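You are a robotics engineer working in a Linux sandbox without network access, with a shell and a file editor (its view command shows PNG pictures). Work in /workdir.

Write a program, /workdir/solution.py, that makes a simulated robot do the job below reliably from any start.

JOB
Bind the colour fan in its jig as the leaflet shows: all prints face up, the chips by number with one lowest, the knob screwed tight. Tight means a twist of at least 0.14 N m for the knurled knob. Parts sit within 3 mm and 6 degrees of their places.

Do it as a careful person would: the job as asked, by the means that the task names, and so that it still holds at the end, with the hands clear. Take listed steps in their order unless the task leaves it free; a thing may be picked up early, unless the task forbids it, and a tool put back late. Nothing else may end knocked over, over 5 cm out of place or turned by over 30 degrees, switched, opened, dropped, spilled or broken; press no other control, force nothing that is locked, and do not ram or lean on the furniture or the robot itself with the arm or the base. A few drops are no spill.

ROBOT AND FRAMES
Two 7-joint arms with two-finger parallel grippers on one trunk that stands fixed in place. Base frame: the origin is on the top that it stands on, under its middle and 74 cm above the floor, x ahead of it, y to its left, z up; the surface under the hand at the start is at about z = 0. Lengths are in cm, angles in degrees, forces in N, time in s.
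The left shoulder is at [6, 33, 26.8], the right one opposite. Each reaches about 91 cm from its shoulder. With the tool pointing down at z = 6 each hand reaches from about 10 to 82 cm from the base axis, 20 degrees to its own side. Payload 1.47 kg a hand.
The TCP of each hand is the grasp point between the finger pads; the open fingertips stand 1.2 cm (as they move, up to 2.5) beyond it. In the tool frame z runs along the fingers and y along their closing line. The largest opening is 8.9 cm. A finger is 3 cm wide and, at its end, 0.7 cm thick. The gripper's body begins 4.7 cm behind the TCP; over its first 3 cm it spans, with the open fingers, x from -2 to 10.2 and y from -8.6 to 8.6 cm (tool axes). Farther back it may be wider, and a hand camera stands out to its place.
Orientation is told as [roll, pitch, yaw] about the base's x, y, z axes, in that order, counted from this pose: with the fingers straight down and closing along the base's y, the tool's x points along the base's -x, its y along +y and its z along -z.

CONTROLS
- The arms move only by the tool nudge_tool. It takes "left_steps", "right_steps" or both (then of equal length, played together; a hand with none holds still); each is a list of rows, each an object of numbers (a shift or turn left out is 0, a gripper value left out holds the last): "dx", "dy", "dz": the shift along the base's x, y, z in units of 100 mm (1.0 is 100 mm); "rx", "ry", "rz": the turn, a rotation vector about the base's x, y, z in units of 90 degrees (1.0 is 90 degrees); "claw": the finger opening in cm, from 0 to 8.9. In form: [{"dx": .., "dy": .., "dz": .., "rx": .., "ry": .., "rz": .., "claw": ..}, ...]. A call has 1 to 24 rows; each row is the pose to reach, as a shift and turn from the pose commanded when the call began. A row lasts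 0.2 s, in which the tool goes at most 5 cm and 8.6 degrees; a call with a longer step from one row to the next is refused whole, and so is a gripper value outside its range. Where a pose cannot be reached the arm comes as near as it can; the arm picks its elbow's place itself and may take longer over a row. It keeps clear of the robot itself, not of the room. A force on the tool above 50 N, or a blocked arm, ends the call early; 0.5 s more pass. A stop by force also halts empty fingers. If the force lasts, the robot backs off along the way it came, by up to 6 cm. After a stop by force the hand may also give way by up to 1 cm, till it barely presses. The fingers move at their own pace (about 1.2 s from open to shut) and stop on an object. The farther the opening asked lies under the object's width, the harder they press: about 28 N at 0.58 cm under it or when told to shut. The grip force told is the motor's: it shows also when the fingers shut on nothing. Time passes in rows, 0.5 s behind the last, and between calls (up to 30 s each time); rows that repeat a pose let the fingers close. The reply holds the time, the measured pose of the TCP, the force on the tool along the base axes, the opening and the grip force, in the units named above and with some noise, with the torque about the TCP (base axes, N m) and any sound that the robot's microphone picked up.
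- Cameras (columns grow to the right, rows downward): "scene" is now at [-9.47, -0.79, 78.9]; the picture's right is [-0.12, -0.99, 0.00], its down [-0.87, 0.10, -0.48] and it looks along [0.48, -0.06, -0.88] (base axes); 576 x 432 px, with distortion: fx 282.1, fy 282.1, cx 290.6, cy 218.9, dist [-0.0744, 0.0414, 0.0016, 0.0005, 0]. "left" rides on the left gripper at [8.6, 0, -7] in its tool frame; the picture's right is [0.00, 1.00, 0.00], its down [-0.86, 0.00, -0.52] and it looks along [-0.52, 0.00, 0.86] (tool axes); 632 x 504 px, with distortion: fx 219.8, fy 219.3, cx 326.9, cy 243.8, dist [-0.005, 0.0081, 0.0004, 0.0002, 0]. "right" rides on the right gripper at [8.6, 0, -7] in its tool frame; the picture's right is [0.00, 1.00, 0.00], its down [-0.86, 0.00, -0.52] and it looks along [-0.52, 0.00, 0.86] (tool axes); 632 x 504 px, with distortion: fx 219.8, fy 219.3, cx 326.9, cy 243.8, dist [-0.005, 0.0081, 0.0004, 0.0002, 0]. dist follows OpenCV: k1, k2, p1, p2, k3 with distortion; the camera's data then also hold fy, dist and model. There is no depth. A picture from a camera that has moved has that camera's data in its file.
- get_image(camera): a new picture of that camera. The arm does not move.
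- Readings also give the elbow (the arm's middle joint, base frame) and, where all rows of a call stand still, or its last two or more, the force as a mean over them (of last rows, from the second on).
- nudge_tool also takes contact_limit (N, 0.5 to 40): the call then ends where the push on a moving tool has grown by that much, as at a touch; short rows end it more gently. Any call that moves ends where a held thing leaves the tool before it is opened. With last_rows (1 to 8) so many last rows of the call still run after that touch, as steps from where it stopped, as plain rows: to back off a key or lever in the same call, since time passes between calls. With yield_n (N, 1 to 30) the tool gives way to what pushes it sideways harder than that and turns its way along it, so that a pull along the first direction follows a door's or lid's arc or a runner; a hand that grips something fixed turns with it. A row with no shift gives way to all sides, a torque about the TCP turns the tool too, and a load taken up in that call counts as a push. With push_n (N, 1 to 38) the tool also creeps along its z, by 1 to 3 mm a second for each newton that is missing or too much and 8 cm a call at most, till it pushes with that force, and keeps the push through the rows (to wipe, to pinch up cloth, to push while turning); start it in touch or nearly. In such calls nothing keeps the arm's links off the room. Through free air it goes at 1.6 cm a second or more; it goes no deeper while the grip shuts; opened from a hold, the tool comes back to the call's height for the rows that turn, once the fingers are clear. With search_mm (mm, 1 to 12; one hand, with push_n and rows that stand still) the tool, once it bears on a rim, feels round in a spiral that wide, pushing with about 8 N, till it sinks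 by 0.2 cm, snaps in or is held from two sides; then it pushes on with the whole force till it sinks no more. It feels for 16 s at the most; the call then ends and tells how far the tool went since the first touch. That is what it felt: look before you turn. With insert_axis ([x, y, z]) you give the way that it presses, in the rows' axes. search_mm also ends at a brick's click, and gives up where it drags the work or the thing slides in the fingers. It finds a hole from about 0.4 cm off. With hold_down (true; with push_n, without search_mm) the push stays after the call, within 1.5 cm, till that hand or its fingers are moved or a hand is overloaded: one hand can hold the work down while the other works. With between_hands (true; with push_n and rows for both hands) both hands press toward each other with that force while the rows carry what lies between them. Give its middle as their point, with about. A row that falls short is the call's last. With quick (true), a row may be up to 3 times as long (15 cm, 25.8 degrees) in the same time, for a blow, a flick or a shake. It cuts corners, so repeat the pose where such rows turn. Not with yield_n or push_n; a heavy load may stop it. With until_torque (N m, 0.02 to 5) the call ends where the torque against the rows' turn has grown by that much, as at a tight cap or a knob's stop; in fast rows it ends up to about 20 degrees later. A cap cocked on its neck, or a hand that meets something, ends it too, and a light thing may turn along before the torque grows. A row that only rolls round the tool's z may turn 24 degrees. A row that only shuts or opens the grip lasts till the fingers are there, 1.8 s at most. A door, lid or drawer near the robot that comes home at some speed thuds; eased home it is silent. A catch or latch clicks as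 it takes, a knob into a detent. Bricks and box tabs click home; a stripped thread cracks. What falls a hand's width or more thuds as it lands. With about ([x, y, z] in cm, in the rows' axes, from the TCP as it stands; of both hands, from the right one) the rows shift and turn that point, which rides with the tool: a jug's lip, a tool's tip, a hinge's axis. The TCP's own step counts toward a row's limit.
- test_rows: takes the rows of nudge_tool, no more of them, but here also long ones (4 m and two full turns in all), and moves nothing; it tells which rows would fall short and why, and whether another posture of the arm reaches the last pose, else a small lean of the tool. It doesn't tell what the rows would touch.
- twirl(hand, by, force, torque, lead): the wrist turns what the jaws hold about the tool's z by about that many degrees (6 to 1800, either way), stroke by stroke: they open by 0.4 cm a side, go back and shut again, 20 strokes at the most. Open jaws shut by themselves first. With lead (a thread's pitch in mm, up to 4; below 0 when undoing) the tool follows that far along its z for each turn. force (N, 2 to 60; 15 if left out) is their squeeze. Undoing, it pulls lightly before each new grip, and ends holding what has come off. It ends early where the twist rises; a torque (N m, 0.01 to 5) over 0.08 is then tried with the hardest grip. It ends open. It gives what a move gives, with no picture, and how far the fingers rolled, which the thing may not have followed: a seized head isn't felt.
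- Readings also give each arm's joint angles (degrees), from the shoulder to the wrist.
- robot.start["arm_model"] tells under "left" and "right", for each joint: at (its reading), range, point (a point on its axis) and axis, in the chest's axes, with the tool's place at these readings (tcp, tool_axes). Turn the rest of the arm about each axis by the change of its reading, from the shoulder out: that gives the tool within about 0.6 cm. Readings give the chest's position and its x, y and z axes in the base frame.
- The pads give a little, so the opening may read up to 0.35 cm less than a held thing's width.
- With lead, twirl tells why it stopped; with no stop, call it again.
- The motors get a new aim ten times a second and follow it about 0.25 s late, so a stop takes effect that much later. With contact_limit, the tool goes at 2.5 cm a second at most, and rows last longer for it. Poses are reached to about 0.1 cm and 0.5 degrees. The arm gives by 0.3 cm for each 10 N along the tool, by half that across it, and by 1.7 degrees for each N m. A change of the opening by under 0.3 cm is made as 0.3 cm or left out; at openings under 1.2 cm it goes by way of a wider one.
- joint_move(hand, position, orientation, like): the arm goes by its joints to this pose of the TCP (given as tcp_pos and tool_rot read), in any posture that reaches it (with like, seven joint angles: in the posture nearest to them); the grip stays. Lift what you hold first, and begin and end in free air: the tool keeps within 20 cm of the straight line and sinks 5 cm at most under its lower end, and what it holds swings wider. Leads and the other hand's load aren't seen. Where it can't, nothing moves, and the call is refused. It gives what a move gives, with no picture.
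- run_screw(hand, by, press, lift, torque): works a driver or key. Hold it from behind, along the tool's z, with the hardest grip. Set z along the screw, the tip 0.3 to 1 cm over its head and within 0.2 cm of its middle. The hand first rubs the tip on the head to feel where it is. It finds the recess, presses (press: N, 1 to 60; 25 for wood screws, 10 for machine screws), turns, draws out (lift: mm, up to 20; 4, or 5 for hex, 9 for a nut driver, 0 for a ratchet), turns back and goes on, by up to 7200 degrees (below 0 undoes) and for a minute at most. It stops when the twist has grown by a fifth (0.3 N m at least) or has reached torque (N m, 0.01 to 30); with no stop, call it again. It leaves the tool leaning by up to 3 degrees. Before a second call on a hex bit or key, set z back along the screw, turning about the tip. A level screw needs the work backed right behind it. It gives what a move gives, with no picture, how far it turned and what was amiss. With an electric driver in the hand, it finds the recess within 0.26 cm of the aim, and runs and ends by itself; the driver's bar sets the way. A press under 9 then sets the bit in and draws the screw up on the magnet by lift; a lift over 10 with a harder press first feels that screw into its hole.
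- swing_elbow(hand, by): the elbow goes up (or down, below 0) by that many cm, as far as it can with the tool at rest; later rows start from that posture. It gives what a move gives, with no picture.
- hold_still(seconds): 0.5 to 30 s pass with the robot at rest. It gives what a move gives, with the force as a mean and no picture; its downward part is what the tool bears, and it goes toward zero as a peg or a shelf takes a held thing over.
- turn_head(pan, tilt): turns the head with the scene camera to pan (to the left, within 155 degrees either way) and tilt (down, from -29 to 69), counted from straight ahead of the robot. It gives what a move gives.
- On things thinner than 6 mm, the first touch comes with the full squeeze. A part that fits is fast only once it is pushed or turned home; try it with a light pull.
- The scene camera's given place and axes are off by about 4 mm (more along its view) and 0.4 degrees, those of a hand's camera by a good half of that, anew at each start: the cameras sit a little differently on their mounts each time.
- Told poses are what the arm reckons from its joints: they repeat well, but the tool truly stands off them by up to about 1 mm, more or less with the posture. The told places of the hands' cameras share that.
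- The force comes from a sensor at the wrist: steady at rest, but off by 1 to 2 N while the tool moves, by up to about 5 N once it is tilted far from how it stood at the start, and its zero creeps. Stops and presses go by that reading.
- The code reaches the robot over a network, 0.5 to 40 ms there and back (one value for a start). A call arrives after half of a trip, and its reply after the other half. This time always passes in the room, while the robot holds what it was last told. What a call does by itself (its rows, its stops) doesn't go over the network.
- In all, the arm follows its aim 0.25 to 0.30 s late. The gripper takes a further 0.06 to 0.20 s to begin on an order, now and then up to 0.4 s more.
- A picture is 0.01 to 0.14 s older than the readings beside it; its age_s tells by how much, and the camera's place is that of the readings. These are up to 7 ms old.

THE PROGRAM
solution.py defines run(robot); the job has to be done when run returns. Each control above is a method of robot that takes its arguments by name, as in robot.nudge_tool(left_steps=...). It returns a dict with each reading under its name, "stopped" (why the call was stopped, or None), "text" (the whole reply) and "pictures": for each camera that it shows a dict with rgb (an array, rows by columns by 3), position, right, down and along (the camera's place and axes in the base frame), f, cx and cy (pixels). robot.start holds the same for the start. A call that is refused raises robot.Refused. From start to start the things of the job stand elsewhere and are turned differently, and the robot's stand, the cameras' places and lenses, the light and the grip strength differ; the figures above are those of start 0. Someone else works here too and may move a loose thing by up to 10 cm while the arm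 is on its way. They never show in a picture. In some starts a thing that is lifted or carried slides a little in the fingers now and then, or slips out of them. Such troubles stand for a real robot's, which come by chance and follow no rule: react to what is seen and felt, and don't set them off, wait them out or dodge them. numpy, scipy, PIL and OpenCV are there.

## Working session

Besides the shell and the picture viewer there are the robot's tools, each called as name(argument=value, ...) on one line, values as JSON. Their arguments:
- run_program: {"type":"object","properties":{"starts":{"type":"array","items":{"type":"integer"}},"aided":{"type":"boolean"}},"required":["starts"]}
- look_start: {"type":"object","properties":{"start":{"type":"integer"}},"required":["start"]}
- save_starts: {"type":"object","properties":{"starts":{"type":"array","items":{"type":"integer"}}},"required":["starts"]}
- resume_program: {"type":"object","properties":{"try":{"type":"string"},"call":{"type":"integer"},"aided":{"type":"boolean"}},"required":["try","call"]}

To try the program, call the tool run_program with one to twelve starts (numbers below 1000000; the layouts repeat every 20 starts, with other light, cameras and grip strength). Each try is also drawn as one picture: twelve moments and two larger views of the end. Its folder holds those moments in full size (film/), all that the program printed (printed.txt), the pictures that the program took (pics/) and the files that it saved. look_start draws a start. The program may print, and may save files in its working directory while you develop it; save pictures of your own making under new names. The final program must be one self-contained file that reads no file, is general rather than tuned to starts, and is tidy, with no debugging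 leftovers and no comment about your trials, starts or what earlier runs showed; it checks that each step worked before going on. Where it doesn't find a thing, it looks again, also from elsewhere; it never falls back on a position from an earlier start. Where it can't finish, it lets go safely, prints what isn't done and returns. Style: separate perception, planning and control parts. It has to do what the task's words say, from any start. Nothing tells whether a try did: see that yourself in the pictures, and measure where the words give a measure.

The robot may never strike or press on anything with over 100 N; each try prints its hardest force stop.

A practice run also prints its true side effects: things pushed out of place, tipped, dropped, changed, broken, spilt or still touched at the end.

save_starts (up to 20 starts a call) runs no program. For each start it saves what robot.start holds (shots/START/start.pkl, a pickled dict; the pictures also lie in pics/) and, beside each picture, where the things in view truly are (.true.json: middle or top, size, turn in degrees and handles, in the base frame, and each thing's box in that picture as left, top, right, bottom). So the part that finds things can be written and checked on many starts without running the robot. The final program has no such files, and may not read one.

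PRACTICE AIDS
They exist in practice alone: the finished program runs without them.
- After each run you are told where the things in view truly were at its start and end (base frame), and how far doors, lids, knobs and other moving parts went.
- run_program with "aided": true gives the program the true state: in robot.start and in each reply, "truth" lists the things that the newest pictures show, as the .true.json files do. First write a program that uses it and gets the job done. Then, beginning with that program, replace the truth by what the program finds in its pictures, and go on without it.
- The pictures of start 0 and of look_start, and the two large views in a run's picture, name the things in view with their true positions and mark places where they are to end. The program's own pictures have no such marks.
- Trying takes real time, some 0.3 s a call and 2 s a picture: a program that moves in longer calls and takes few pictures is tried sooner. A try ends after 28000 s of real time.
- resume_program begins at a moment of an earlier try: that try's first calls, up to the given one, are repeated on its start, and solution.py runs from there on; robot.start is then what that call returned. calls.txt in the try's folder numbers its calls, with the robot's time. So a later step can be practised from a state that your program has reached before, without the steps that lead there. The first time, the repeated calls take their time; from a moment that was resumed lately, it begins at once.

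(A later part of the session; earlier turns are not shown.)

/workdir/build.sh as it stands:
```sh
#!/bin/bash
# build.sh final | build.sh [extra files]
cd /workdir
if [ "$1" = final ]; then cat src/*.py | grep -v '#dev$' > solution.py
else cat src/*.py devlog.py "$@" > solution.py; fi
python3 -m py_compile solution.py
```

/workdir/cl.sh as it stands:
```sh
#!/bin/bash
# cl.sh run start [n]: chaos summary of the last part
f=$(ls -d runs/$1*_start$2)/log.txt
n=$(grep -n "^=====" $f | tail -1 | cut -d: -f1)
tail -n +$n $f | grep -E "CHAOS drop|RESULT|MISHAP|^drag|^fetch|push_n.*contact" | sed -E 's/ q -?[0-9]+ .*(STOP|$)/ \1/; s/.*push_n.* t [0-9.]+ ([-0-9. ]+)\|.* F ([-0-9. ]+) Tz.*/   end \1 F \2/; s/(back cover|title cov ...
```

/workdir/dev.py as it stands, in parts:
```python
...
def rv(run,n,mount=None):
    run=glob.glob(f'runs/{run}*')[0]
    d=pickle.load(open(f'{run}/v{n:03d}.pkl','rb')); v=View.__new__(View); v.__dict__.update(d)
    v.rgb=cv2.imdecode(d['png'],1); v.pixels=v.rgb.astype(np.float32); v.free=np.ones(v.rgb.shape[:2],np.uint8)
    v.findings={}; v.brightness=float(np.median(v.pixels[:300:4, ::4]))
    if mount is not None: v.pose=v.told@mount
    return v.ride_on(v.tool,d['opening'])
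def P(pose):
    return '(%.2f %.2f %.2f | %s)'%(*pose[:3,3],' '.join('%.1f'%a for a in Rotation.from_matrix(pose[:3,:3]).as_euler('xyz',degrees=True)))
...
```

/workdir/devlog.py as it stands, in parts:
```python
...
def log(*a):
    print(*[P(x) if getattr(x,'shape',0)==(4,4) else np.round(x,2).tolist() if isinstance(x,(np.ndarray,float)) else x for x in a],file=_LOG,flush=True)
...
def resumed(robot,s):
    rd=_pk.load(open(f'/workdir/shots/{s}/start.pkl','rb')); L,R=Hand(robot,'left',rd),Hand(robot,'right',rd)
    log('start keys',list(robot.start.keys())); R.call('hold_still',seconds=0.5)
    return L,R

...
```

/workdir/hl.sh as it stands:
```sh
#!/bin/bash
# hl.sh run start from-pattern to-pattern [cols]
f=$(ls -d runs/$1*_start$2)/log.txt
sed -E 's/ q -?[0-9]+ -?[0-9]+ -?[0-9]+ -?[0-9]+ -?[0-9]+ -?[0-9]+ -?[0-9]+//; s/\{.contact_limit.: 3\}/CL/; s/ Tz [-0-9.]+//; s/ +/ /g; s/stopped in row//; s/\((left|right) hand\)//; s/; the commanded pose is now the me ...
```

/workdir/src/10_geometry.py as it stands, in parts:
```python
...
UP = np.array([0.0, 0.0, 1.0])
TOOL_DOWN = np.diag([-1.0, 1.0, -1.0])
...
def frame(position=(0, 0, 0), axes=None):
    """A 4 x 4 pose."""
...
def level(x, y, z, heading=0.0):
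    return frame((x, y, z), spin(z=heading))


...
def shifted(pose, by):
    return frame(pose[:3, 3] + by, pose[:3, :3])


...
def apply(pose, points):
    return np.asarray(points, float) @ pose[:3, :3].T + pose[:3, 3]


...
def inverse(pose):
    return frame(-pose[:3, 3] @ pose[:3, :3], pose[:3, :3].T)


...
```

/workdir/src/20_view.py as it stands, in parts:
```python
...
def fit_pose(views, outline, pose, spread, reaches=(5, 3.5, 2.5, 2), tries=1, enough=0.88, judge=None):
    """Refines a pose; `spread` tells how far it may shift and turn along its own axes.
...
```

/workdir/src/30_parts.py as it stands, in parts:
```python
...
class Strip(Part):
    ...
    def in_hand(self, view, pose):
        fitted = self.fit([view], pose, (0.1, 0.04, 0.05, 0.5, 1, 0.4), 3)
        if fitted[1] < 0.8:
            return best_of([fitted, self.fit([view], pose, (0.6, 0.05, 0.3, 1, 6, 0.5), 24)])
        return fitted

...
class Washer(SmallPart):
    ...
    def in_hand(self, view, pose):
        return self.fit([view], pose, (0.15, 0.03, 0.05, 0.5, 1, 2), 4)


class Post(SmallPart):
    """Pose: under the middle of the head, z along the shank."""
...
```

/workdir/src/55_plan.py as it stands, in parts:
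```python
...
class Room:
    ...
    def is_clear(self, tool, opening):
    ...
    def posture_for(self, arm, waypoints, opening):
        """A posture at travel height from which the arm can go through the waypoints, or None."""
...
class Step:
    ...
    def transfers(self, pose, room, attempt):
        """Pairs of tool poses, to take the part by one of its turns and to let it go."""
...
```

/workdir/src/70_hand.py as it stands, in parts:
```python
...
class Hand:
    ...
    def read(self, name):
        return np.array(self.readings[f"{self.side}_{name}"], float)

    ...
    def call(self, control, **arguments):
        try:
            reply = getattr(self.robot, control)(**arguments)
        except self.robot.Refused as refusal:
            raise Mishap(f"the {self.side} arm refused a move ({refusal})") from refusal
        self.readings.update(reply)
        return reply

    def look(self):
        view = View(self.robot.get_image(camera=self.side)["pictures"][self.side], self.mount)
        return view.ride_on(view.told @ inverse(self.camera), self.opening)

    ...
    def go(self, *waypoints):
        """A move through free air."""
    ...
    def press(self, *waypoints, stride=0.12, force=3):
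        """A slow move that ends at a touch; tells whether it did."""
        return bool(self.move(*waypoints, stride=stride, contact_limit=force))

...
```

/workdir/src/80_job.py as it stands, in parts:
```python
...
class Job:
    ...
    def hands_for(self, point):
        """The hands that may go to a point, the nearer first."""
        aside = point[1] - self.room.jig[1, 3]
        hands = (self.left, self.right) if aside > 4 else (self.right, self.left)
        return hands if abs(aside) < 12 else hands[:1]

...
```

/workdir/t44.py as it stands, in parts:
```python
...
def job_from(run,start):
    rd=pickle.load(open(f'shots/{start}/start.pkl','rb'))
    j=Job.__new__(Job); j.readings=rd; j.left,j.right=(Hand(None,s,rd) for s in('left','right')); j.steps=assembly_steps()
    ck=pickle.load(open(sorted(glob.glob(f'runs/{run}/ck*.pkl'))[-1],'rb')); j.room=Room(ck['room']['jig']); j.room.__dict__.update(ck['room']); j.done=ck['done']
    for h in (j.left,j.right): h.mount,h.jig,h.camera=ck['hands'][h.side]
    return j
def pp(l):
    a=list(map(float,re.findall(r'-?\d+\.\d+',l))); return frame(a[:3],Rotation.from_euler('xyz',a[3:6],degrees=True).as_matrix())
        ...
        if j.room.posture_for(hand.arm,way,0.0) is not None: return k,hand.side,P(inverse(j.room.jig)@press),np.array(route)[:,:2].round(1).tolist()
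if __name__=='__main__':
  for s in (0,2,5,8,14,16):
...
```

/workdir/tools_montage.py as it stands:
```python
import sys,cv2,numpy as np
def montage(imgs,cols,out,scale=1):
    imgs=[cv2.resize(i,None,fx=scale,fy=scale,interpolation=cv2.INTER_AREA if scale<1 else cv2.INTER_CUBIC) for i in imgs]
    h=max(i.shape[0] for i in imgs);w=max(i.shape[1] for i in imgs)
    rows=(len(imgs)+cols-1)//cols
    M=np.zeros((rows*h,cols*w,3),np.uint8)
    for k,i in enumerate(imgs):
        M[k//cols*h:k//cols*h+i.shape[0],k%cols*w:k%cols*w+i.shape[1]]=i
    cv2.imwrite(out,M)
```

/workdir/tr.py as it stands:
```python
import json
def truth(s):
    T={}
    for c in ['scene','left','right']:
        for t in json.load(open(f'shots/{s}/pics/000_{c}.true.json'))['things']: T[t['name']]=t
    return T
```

View /workdir/v/a.png

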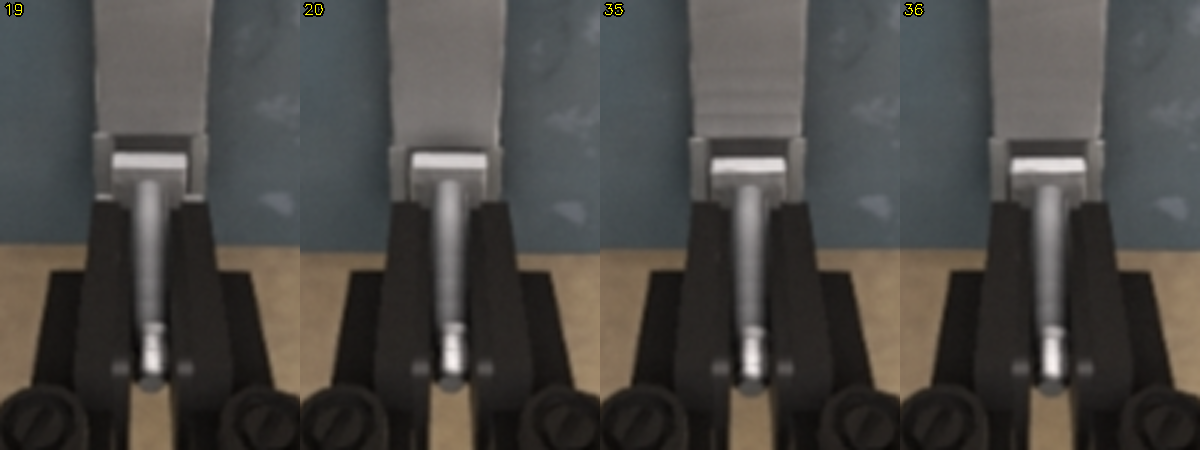

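```bash
cd /workdir; cat > t45.py <<'E'
from dev import *
from t44 import pp
import re
def cases():
  for f in sorted(glob.glob('runs/02[0-9]*/log.txt')):
    L=open(f).read().split('\n'); run=f.split('/')[1]
    if '========= post' not in L: continue
    i=L.index('========= post')
    conf=grip=None
    for k in range(i+1,len(L)):
        l=L[k]
        if l.startswith('====='): break
        if l.startswith('confirm'): conf=pp(l[l.index('->'):]); grip=None
        m=re.match(r'  #\d+ \w nudge  t [\d.]+ (\S+) (\S+) (\S+) \| (\S+) (\S+) (\S+) F.* gap (\S+) (\S+)',l)
        if m and conf is not None and grip is None and float(m[7])<1 and float(m[8])>5:
            a=list(map(float,m.groups())); grip=frame(a[:3],Rotation.from_euler('xyz',a[3:6],degrees=True).as_matrix()@TOOL_DOWN)
        if l.startswith('gauge') and conf is not None and grip is not None:
            n=int(L[k-1].split(' v')[1][:3]); held=inverse(grip)@conf; held[1,3]=0
            ins=[]
            for l2 in L[k+1:]:
                if l2.startswith(('check','MISHAP')): break
                if l2.startswith('insert'): ins.append(l2)
            yield run,n,held,l,len(ins); conf=None
if __name__=='__main__':
  post=Post()
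  for run,n,held,l,ni in cases():
    v=rv(run,n); pose=v.tool@held
    a,qa=post.in_hand(v,pose)
    b,qb=fit_pose([v],post.outline,pose,(0.08,0.03,0.03,0.5,1.0,2),(2,2,1.5),1)
    print(run,n,ni,'now',P(inverse(pose)@a),'%.2f'%qa,' first',P(inverse(pose)@b),'%.2f'%qb)
E
python3 t45.py
```

```text
020_start12 16 1 now (-0.14 0.01 0.01 | -0.0 -0.2 1.2) 0.95  first (-0.13 0.02 0.01 | -0.0 -0.2 1.2) 0.95
020_start14 16 1 now (-0.02 -0.03 0.00 | 0.2 0.1 -0.2) 0.95  first (-0.02 -0.03 0.00 | 0.2 0.1 -0.3) 0.95
020_start15 16 1 now (-0.07 -0.00 0.00 | 0.0 -0.5 -0.4) 0.95  first (-0.06 -0.00 0.01 | 0.0 -0.4 -0.4) 0.95
020_start16 16 6 now (0.06 0.02 -0.00 | -0.0 0.0 1.0) 0.80  first (0.05 0.02 -0.01 | -0.0 0.0 1.0) 0.85
020_start18 16 1 now (0.11 -0.04 -0.00 | 0.2 -0.8 -0.6) 0.91  first (0.10 -0.04 -0.00 | 0.2 -0.7 -0.6) 0.91
020_start19 16 1 now (0.00 -0.02 0.00 | 0.0 -0.2 -1.2) 0.94  first (0.00 -0.02 0.00 | 0.1 -0.2 -1.2) 0.94
024_start2 23 4 now (-0.01 0.01 -0.00 | 0.3 0.4 1.9) 0.76  first (-0.01 0.01 -0.00 | 0.3 0.3 1.9) 0.67
025_start1 19 2 now (-0.17 0.03 0.01 | -0.1 -0.1 0.6) 0.95  first (0.00 0.03 0.00 | -0.0 -0.3 1.5) 0.71
025_start11 19 2 now (0.09 -0.01 0.01 | 0.2 -3.8 -0.4) 0.90  first (0.05 -0.01 0.00 | -0.0 -0.4 -0.5) 0.57
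025_start12 19 1 now (-0.11 0.03 0.00 | -0.1 0.1 0.6) 0.95  first (-0.10 0.03 0.01 | -0.1 0.1 0.6) 0.95
025_start15 19 1 now (-0.07 -0.01 0.01 | 0.0 -0.9 -1.1) 0.95  first (-0.07 -0.01 0.01 | 0.0 -0.8 -1.1) 0.95
025_start17 19 12 now (0.04 -0.03 -0.00 | 0.0 0.1 -1.7) 0.70  first (0.04 -0.03 -0.01 | 0.0 0.1 -1.7) 0.70
025_start17 35 1 now (0.04 -0.02 -0.00 | 0.4 0.2 -0.0) 0.90  first (0.04 -0.02 -0.01 | 0.4 0.2 -0.0) 0.90
025_start19 19 1 now (0.00 -0.00 0.00 | -0.0 -0.2 -0.6) 0.85  first (0.00 -0.00 0.00 | -0.0 -0.2 -0.6) 0.85
025_start3 19 1 now (0.08 -0.03 -0.00 | 0.1 0.0 -0.7) 0.95  first (0.07 -0.02 -0.00 | 0.1 0.1 -0.7) 0.95
025_start7 19 1 now (0.02 0.02 0.00 | -0.1 -0.6 -0.5) 0.71  first (0.02 0.02 0.00 | -0.2 -0.5 -0.5) 0.71
026_start0 19 1 now (0.04 0.01 -0.00 | 0.1 0.0 0.2) 0.95  first (0.04 0.01 -0.01 | -0.0 0.2 0.1) 0.70
026_start14 19 2 now (0.05 -0.02 0.00 | 0.1 -0.5 -0.6) 0.76  first (0.05 -0.02 0.00 | 0.1 -0.4 -0.6) 0.81
026_start16 19 5 now (-0.37 0.00 0.01 | -0.1 0.4 -0.7) 0.65  first (0.03 0.02 -0.01 | -0.0 0.2 0.0) 0.55
026_start2 19 6 now (0.22 -0.02 -0.02 | 0.3 1.1 -0.4) 0.96  first (-0.09 -0.01 0.01 | 0.0 -0.1 -0.3) 0.68
026_start5 19 1 now (-0.04 0.01 0.00 | -0.0 -0.1 -0.2) 0.94  first (-0.04 0.01 0.00 | -0.0 -0.1 -0.2) 0.94
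026_start8 19 1 now (-0.05 -0.00 0.01 | 0.0 -0.6 0.1) 0.95  first (-0.05 -0.00 0.01 | 0.0 -0.5 0.1) 0.95
027_start0 19 12 now (-0.33 0.00 0.01 | -0.0 -0.4 -0.4) 0.59  first (0.04 0.02 -0.00 | -0.1 0.0 0.0) 0.55
027_start0 35 6 now (-0.01 0.02 -0.00 | -0.1 -0.1 0.9) 0.94  first (-0.00 0.02 -0.00 | -0.1 -0.0 0.9) 0.76
027_start14 19 2 now (0.06 -0.02 -0.00 | 0.0 0.1 -0.7) 0.78  first (0.05 -0.02 -0.01 | 0.0 0.1 -0.7) 0.78
027_start16 19 4 now (0.05 0.02 -0.01 | -0.1 0.1 0.3) 0.95  first (0.04 0.02 -0.01 | -0.1 0.1 0.3) 0.95
027_start2 19 1 now (0.04 -0.02 -0.00 | 0.0 0.1 -1.0) 0.95  first (0.04 -0.02 -0.00 | 0.0 0.1 -1.0) 0.95
027_start5 19 1 now (-0.03 0.01 -0.00 | -0.0 -0.4 -0.3) 0.94  first (-0.03 0.01 0.00 | -0.0 -0.2 -0.3) 0.94
027_start8 19 1 now (-0.04 0.01 0.01 | -0.0 -0.9 -0.7) 0.89  first (-0.04 0.01 0.01 | 0.0 -0.8 -0.7) 0.89
```

```bash
cd /workdir; ./cl.sh 027 5 16 150; grep -B7 "passed its limit" runs/027_start14/log.txt | cut -c1-150; ./hl.sh 027 0 "====== back" "====== chip 2" 170 | grep -E "gauge|insert|MISHAP|check|fetch|RESULT|drag|left the|CHAOS drop|====" | cut -c1-150 | grep -v "^gauge" | head -40
```

```text
fetch right (29.32 -20.25 2.24 | 0 0 -0.1) take (29.82 -20.25 4.15 | 180 0 -0.1) leave (31.18 -1.09 5.05 | 180 0 -0.1)
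CHAOS drop (-0.38 -1.96 8.05 | -0.0 0 -0.0)
MISHAP CHAOS
RESULT (-0.75 -5.58 1.05 | -161.0 4.8 -15.3) 1.0
drag right (29.98 -7.76 2.75 | 180 0 -15.3) [[-0.0, -0.0], [12.75, -0.01], [0.0, 2.08]]
   end 36.36 -7.73 3.47  F -1.0 0 2.7
   end 42.77 -7.74 3.11  F -0.5 -0.6 2.6
   end 42.83 -5.71 3.06  F 0.5 -2.1 4.6
RESULT (7.33 -5.53 1.00 | 179.9 11.2 0.1) 0.99
RESULT (7.35 -5.52 1.00 | 179.4 10.8 0.1) 0.98
drag right (38.41 -7.44 2.69 | 180 0 0.1) [[-0.0, -0.0], [4.65, -0.0], [0.0, 2.02]]
   end 43.05 -7.47 3.11  F -0.8 -0.5 2.1
   end 43.09 -5.43 3.23  F 0.2 -1.6 3.1
RESULT (10.16 -4.53 0.66 | -177.6 7.2 21.9) 0.99
drag right (41.21 -5.55 2.63 | 180 0 111.8) [[0.0, 3.0]]
   end 41.25 -2.6 3.32  F 0 -1.3 2.9
fetch left (25.24 13.09 0.24 | 0.0 0.0 -0.2) take (24.54 13.09 2.15 | 180.0 0.0 -0.2) leave (24.90 4.12 6.01 | 180.0 0.0 0.3)
  #564 l nudge  t 939.5 25.05 15.84 15.02 | 0.0 -0.1 174.9 F -0.7 0.2 -0.4 Tz -0.02 gap 5.12 0.1 q 12 -45 31 163 25 60 16   
  #565 l joint  t 940.5 24.55 13.09 14.01 | -0.1 -0.1 179.8 F -0.6 0.3 -0.3 Tz -0.02 gap 5.12 0.0 q 19 -38 30 162 22 55 29   
  #566 l nudge  t 941.8 24.58 13.07 6.61 | -0.1 -0.2 179.8 F -0.5 0.0 -0.2 Tz -0.02 gap 5.12 0.1 q 17 -23 35 167 24 35 30   
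  #567 look left v136 
confirm chip 5 (25.24 13.09 0.24 | 0.0 0.0 -0.2) -> (25.21 13.11 0.24 | 0.0 0.0 -0.2) 0.97
  #568 l nudge  t 942.8 24.46 13.18 5.4 | 0.3 0.2 179.8 F -0.7 0.3 -0.2 Tz -0.01 gap 5.12 0.1 q 17 -21 36 168 24 31 30   
  #569 l nudge {'contact_limit': 3} t 946.7 24.56 13.01 2.46 | 0.3 -0.2 179.7 F -0.9 0.6 1.3 Tz -0.03 gap 5.12 0.1 q 13 -11 39 168 20 22 33 STOP stopp
========= back cover
fetch left (40.37 28.32 2.30 | 0.0 0.0 3.0) take (40.87 28.34 4.15 | 180.0 0.0 3.0) leave (31.34 -6.07 4.75 | 180.0 0.0 0.0)
CHAOS drop back cover (0.00 0.56 8.02 | 0.1 0.2 0.0)
MISHAP back cover CHAOS
RESULT back cover (-1.81 4.12 1.85 | -34.4 0.3 -0.1) 0.48
RESULT back cover (-0.37 -0.05 4.44 | 1.3 23.0 0.8) 0.74
fetch right (30.72 -6.12 4.44 | 1.3 23.0 0.8) take (30.86 -6.16 6.55 | -178.7 23.0 0.8) leave (29.99 -6.06 4.90 | 180.0 0.0 -0.1)
insert underside 3.17 short 0.97 (-0.02 0.01 3.47 | -0.3 -0.0 -0.2)
check (-0.00 -0.07 -0.10 | -0.0 -3.6 0.4) 0.35
RESULT back cover (-0.38 -0.18 3.16 | 4.8 5.2 2.6) 0.81
MISHAP back cover it does not lie in its place
RESULT back cover (-0.35 -0.19 3.18 | 5.2 5.5 2.6) 0.77
fetch right (30.74 -6.27 3.18 | 5.2 5.5 2.6) take (32.63 -6.36 5.00 | -174.8 5.5 2.6) leave (32.39 -6.06 4.90 | 180.0 0.0 -0.1)
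insert underside 2.59 short 0.31 (0.03 0.08 2.89 | -0.1 0.4 0.3)
check (-0.02 0.17 0.07 | 0.0 1.2 -0.9) 0.55
========= chip 1
fetch right (28.65 -25.85 2.24 | 0.0 0.0 2.3) take (29.15 -25.83 4.15 | 180.0 0.0 2.3) leave (31.19 -6.06 5.05 | 180.0 0.0 -0.1)
CHAOS drop chip 1 (-0.79 -4.58 8.00 | -0.2 0.2 0.6)
MISHAP chip 1 CHAOS
RESULT chip 1 (-0.94 -4.74 1.24 | 0.0 0.0 -0.1) 0.97
drag right (30.15 -10.82 3.74 | 180.0 0.0 89.9) [[0.0, -0.26], [12.94, 0.01], [-0.0, 1.5]]
RESULT chip 1 (6.64 -4.28 1.24 | 0.0 0.0 1.8) 0.95
RESULT chip 1 (6.67 -4.29 1.24 | 0.0 0.0 1.7) 0.94
fetch right (37.77 -10.36 1.24 | 0.0 0.0 1.7) take (39.46 -10.31 3.15 | 180.0 0.0 1.7) leave (32.39 -6.06 5.05 | 180.0 0.0 -0.1)
insert underside 3.19 short 0.74 (0.03 0.01 3.43 | -0.4 0.5 0.0)
check (-0.03 0.03 0.42 | -0.0 1.2 0.2) 0.72
RESULT chip 1 (-0.36 0.05 3.49 | -6.5 5.7 0.0) 0.95
MISHAP chip 1 it does not lie in its place
RESULT chip 1 (-0.37 0.04 3.46 | -7.0 5.6 0.0) 0.95
fetch right (30.72 -6.03 3.46 | -7.0 5.6 0.1) take (31.42 -5.78 5.44 | 173.0 5.6 0.1) leave (31.19 -6.06 5.20 | 180.0 0.0 -0.1)
insert underside 3.46 short 0.89 (-0.01 0.04 3.70 | 0.2 -0.2 -0.1)
check (-0.02 0.05 0.64 | 0.1 6.2 0.7) 0.83
RESULT chip 1 (-0.33 0.07 3.46 | -6.0 5.8 0.7) 0.95
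MISHAP chip 1 it does not lie in its place
RESULT chip 1 (-0.34 0.06 3.45 | -5.9 5.8 0.7) 0.95
fetch right (30.75 -6.01 3.45 | -5.9 5.8 0.7) take (30.26 -5.81 5.56 | 174.1 5.8 0.7) leave (29.99 -6.06 5.20 | 180.0 0.0 -0.1)
 #353 r nudge {'contact_limit': 7} t 504.6 29.85 -6.05 7.34 | -0.9 1.5 -179.7 F -0.4 0.0 0.0 gap 3.16 0.2 STOP  2 : the held thing left the tool 
MISHAP chip 1 it slipped out of the fingers
RESULT chip 1 (-0.14 2.12 2.99 | -31.2 -10.3 -28.5) 0.93
fetch right (30.95 -3.96 2.99 | -31.2 -10.3 -28.5) take (31.59 -3.18 4.69 | 148.8 -10.3 -28.5) leave (31.19 -6.06 5.05 | 180.0 0.0 -0.1)
```

```bash
cd /workdir; grep -A2 "passed its limit" runs/027_start14/log.txt | cut -c100-420 | head -3; ./cl.sh 027 5 200 110 | grep RESULT | sed -n '5,9p'; python3 - <<'E'
from t44 import *
j=job_from('027_start5',5); step=j.steps[j.done]
L=[l for l in open('runs/027_start5/log.txt') if l.startswith('RESULT chip 1')]
pose=j.room.jig@pp(L[-1][L[-1].index('('):]); print(L[-1])
from collections import Counter
c=Counter()
for (take,leave),hand in product(step.transfers(pose,j.room,0),j.hands_for(pose[:3,3])):
    a,b=j.room.is_clear(take,step.opening),j.room.is_clear(leave,step.opening)
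    r=None
    if a and b:
        way=j.room.way(hand.arm,take,leave,apply(inverse(take)@pose,step.part.hull),step.opening)
        r=j.room.posture_for(hand.arm,[take,*way],step.opening) is not None
    c[(P(inverse(j.room.jig)@take),a,b,r)]+=1
for k,v in c.items(): print(k,v)
E
```

```text
03 gap 5.12 0.1 q 13 -11 39 168 20 22 33 STOP stopped in row 17 (left hand): the force on the tool passed its limit at 50 N (the readings are from after the stop); the commanded pose is now the measured one stops so far: 1, the hardest at 50 N
 -12 39 168 21 22 32   stops so far: 1, the hardest at 50 N
4 -12 39 168 21 22 32   stops so far: 1, the hardest at 50 N
RESULT (10.38 -2.37 0.64 | -177.0 6.7 23.0) 1.0
RESULT (10.55 -0.19 0.61 | -177.6 6.8 22.9) 0.99
RESULT (10.57 2.02 0.61 | -177.7 6.7 21.6) 0.98
RESULT (10.62 -0.09 0.57 | -177.2 6.7 24.0) 0.99
RESULT (10.80 2.19 0.58 | 176.9 7.2 23.8) 0.73
RESULT chip 1 (12.91 1.70 -0.10 | -179.6 0.9 21.5) 0.97

('(12.95 1.70 2.05 | -179.6 0.9 21.5)', False, False, None) 12
('(12.95 1.70 2.05 | 179.6 -0.9 -158.5)', True, False, None) 12
('(14.81 2.43 2.02 | -179.6 0.9 21.5)', False, False, None) 12
('(14.81 2.43 2.02 | 179.6 -0.9 -158.5)', True, False, None) 12
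('(11.09 0.97 2.08 | -179.6 0.9 21.5)', True, False, None) 12
('(11.09 0.97 2.08 | 179.6 -0.9 -158.5)', True, False, None) 12
('(16.20 2.98 1.99 | -179.6 0.9 21.5)', False, False, None) 12
('(16.20 2.98 1.99 | 179.6 -0.9 -158.5)', False, False, None) 12
('(9.69 0.42 2.10 | -179.6 0.9 21.5)', False, False, None) 12
('(9.69 0.42 2.10 | 179.6 -0.9 -158.5)', False, False, None) 12
```

```bash
cd /workdir; grep -m1 -B3 "^insert" runs/027_start0/log.txt | cut -c1-120; sed -n '68,72p' runs/027_start0/calls.txt | cut -c1-150; cat > expI.py <<'E'
def run(robot):
    L,R=resumed(robot,0)
    home=R.pose
    def tr(dx,dy,dz=0,mm=4,push=8,rz=0):
        R.go(shifted(R.pose,0.8*UP)); R.go(shifted(home,(dx,dy,0.4))@level(0,0,0,rz)); R.press(shifted(home,(dx,dy,-0.6))@level(0,0,0,rz))
        t=R.readings['clock']; z=R.pose[2,3]
        r=R.call('nudge_tool',right_steps=[{},{}],push_n=push,search_mm=mm)
        print((dx,dy,rz),'z0 %.2f'%(z-home[2,3]),np.round(R.pose[:3,3]-home[:3,3],2),'%.0fs'%(r['clock']-t),R.read('force'),r['stopped'],[l for l in r['text'].split('\n') if not l.startswith(('left','right','clock','chest','head pan','stopped'))])
        R.look()
    tr(0,0); tr(-0.55,0.2); tr(-0.3,-0.3); tr(-0.7,0,rz=2); tr(-0.1,0.25,mm=5)
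E
./build.sh expI.py
```

```text
gauge (-0.34 -0.00 0.01 | -0.0 -0.7 -0.5) 0.65
  #69 r nudge  t 82.5 27.11 -5.99 7.28 | 0.1 -0.8 -179.7 F -0.1 -0.1 -0.4 Tz 0.01 gap 0.82 28.1 q 13 -9 40 154 11 34 43 
  #70 r nudge {'contact_limit': 3} t 84.2 27.12 -6.02 6.98 | 0.1 -0.8 -179.7 F 0.0 0.1 0.2 Tz 0.01 gap 0.82 27.6 q 13 -8
insert underside 2.0 short 0.5 (0.05 -0.02 2.00 | -0.0 0.0 -0.1)
68 81.4 s get_image
69 82.5 s nudge_tool
70 84.2 s nudge_tool
71 85.2 s nudge_tool
72 85.3 s get_image
```

```bash
cd /workdir; cat expI.py; cat build.sh; wc -l src/*.py
```

```text
def run(robot):
    L,R=resumed(robot,0)
    home=R.pose
    def tr(dx,dy,dz=0,mm=4,push=8,rz=0):
        R.go(shifted(R.pose,0.8*UP)); R.go(shifted(home,(dx,dy,0.4))@level(0,0,0,rz)); R.press(shifted(home,(dx,dy,-0.6))@level(0,0,0,rz))
        t=R.readings['clock']; z=R.pose[2,3]
        r=R.call('nudge_tool',right_steps=[{},{}],push_n=push,search_mm=mm)
        print((dx,dy,rz),'z0 %.2f'%(z-home[2,3]),np.round(R.pose[:3,3]-home[:3,3],2),'%.0fs'%(r['clock']-t),R.read('force'),r['stopped'],[l for l in r['text'].split('\n') if not l.startswith(('left','right','clock','chest','head pan','stopped'))])
        R.look()
    tr(0,0); tr(-0.55,0.2); tr(-0.3,-0.3); tr(-0.7,0,rz=2); tr(-0.1,0.25,mm=5)
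#!/bin/bash
# build.sh final | build.sh [extra files]
cd /workdir
if [ "$1" = final ]; then cat src/*.py | grep -v '#dev$' > solution.py
else cat src/*.py devlog.py "$@" > solution.py; fi
python3 -m py_compile solution.py
   81 src/00_head.py
  100 src/10_geometry.py
  326 src/20_view.py
  394 src/30_parts.py
   98 src/35_knob.py
   81 src/50_arm.py
  282 src/55_plan.py
  132 src/70_hand.py
  375 src/80_job.py
 1869 total
```

resume_program(try="027_start0", call=70)

```text
start 0: the program ran to its end; ended at 187 s after 27 calls; force stops 0; side effects: cf post is still touched; picture: runs/028_start0/film.png
truly, at the start (base frame, cm): binding post middle [40.9, -38.5, 3.9], turned -88.0 degrees; back cover middle [40.2, 28.4, 2.2], turned -87.0 degrees; red chip middle [28.7, -25.8, 2.1], turned -88.0 degrees; orange chip middle [26.7, 14.5, 2.1], turned -87.0 degrees; yellow chip middle [42.9, -25.2, 2.1], turned -88.0 degrees; green chip middle [41.3, 8.7, 2.1], turned -87.0 degrees; teal chip middle [26.0, 27.7, 2.1], turned -87.0 degrees; blue chip middle [29.2, -39.0, 2.1], turned -88.0 degrees; purple chip middle [40.5, 21.8, 2.1], turned -87.0 degrees; pink chip middle [28.4, -19.2, 2.1], turned -88.0 degrees; brown chip middle [27.1, 7.9, 2.1], turned -87.0 degrees; grey chip middle [42.6, -18.6, 2.1], turned -88.0 degrees; silver chip middle [26.4, 21.1, 2.1], turned -87.0 degrees; white chip middle [40.9, 15.3, 2.1], turned -87.0 degrees; title cover middle [29.0, -32.4, 2.2], turned -88.0 degrees; nylon washer middle [40.2, -32.1, 2.1], turned -88.0 degrees
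truly, at the end (base frame, cm): binding post middle [26.8, -6.1, 4.7], turned -84.0 degrees; back cover middle [40.2, 28.4, 2.2], turned -87.0 degrees; red chip middle [28.7, -25.8, 2.1], turned -88.0 degrees; orange chip middle [26.7, 14.5, 2.1], turned -87.0 degrees; yellow chip middle [42.9, -25.2, 2.1], turned -88.0 degrees; green chip middle [41.3, 8.7, 2.1], turned -87.0 degrees; teal chip middle [26.0, 27.7, 2.1], turned -87.0 degrees; blue chip middle [29.2, -39.0, 2.1], turned -88.0 degrees; purple chip middle [40.5, 21.8, 2.1], turned -87.0 degrees; pink chip middle [28.4, -19.2, 2.1], turned -88.0 degrees; brown chip middle [27.1, 7.9, 2.1], turned -87.0 degrees; grey chip middle [42.6, -18.6, 2.1], turned -88.0 degrees; silver chip middle [26.4, 21.1, 2.1], turned -87.0 degrees; white chip middle [40.9, 15.3, 2.1], turned -87.0 degrees; title cover middle [29.0, -32.4, 2.2], turned -88.0 degrees; nylon washer middle [40.2, -32.1, 2.1], turned -88.0 degrees
(0, 0, 0) z0 -0.01 [-0.4   0.13 -0.55] 11s [-0.5 -0.9  1.6] stopped in row 2 (right hand): it sank and bears again, or is held from two sides; the commanded pose is now the measured one ['the right tool went since the first touch: [-0.46, 0.05, -0.54]']
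(-0.55, 0.2, 0) z0 -0.06 [-0.79  0.05 -0.76] 17s [  1.9 -11.4  13.4] None ['the right tool went since the first touch: [-0.32, -0.15, -0.67]']
(-0.3, -0.3, 0) z0 -0.23 [-0.73  0.01 -0.44] 17s [-2.   2.3  4.4] None ['the right tool went since the first touch: [-0.45, 0.28, -0.18]']
(-0.7, 0, 2) z0 -0.44 [-1.17  0.03 -0.93] 17s [-1.1  0.5  0.1] None ['the right tool went since the first touch: [-0.56, -0.01, -0.5]']
(-0.1, 0.25, 0) z0 -0.45 [-0.51 -0.12 -0.64] 17s [1.6 5.8 4.4] None ['the right tool went since the first touch: [-0.54, -0.48, -0.18]']
```

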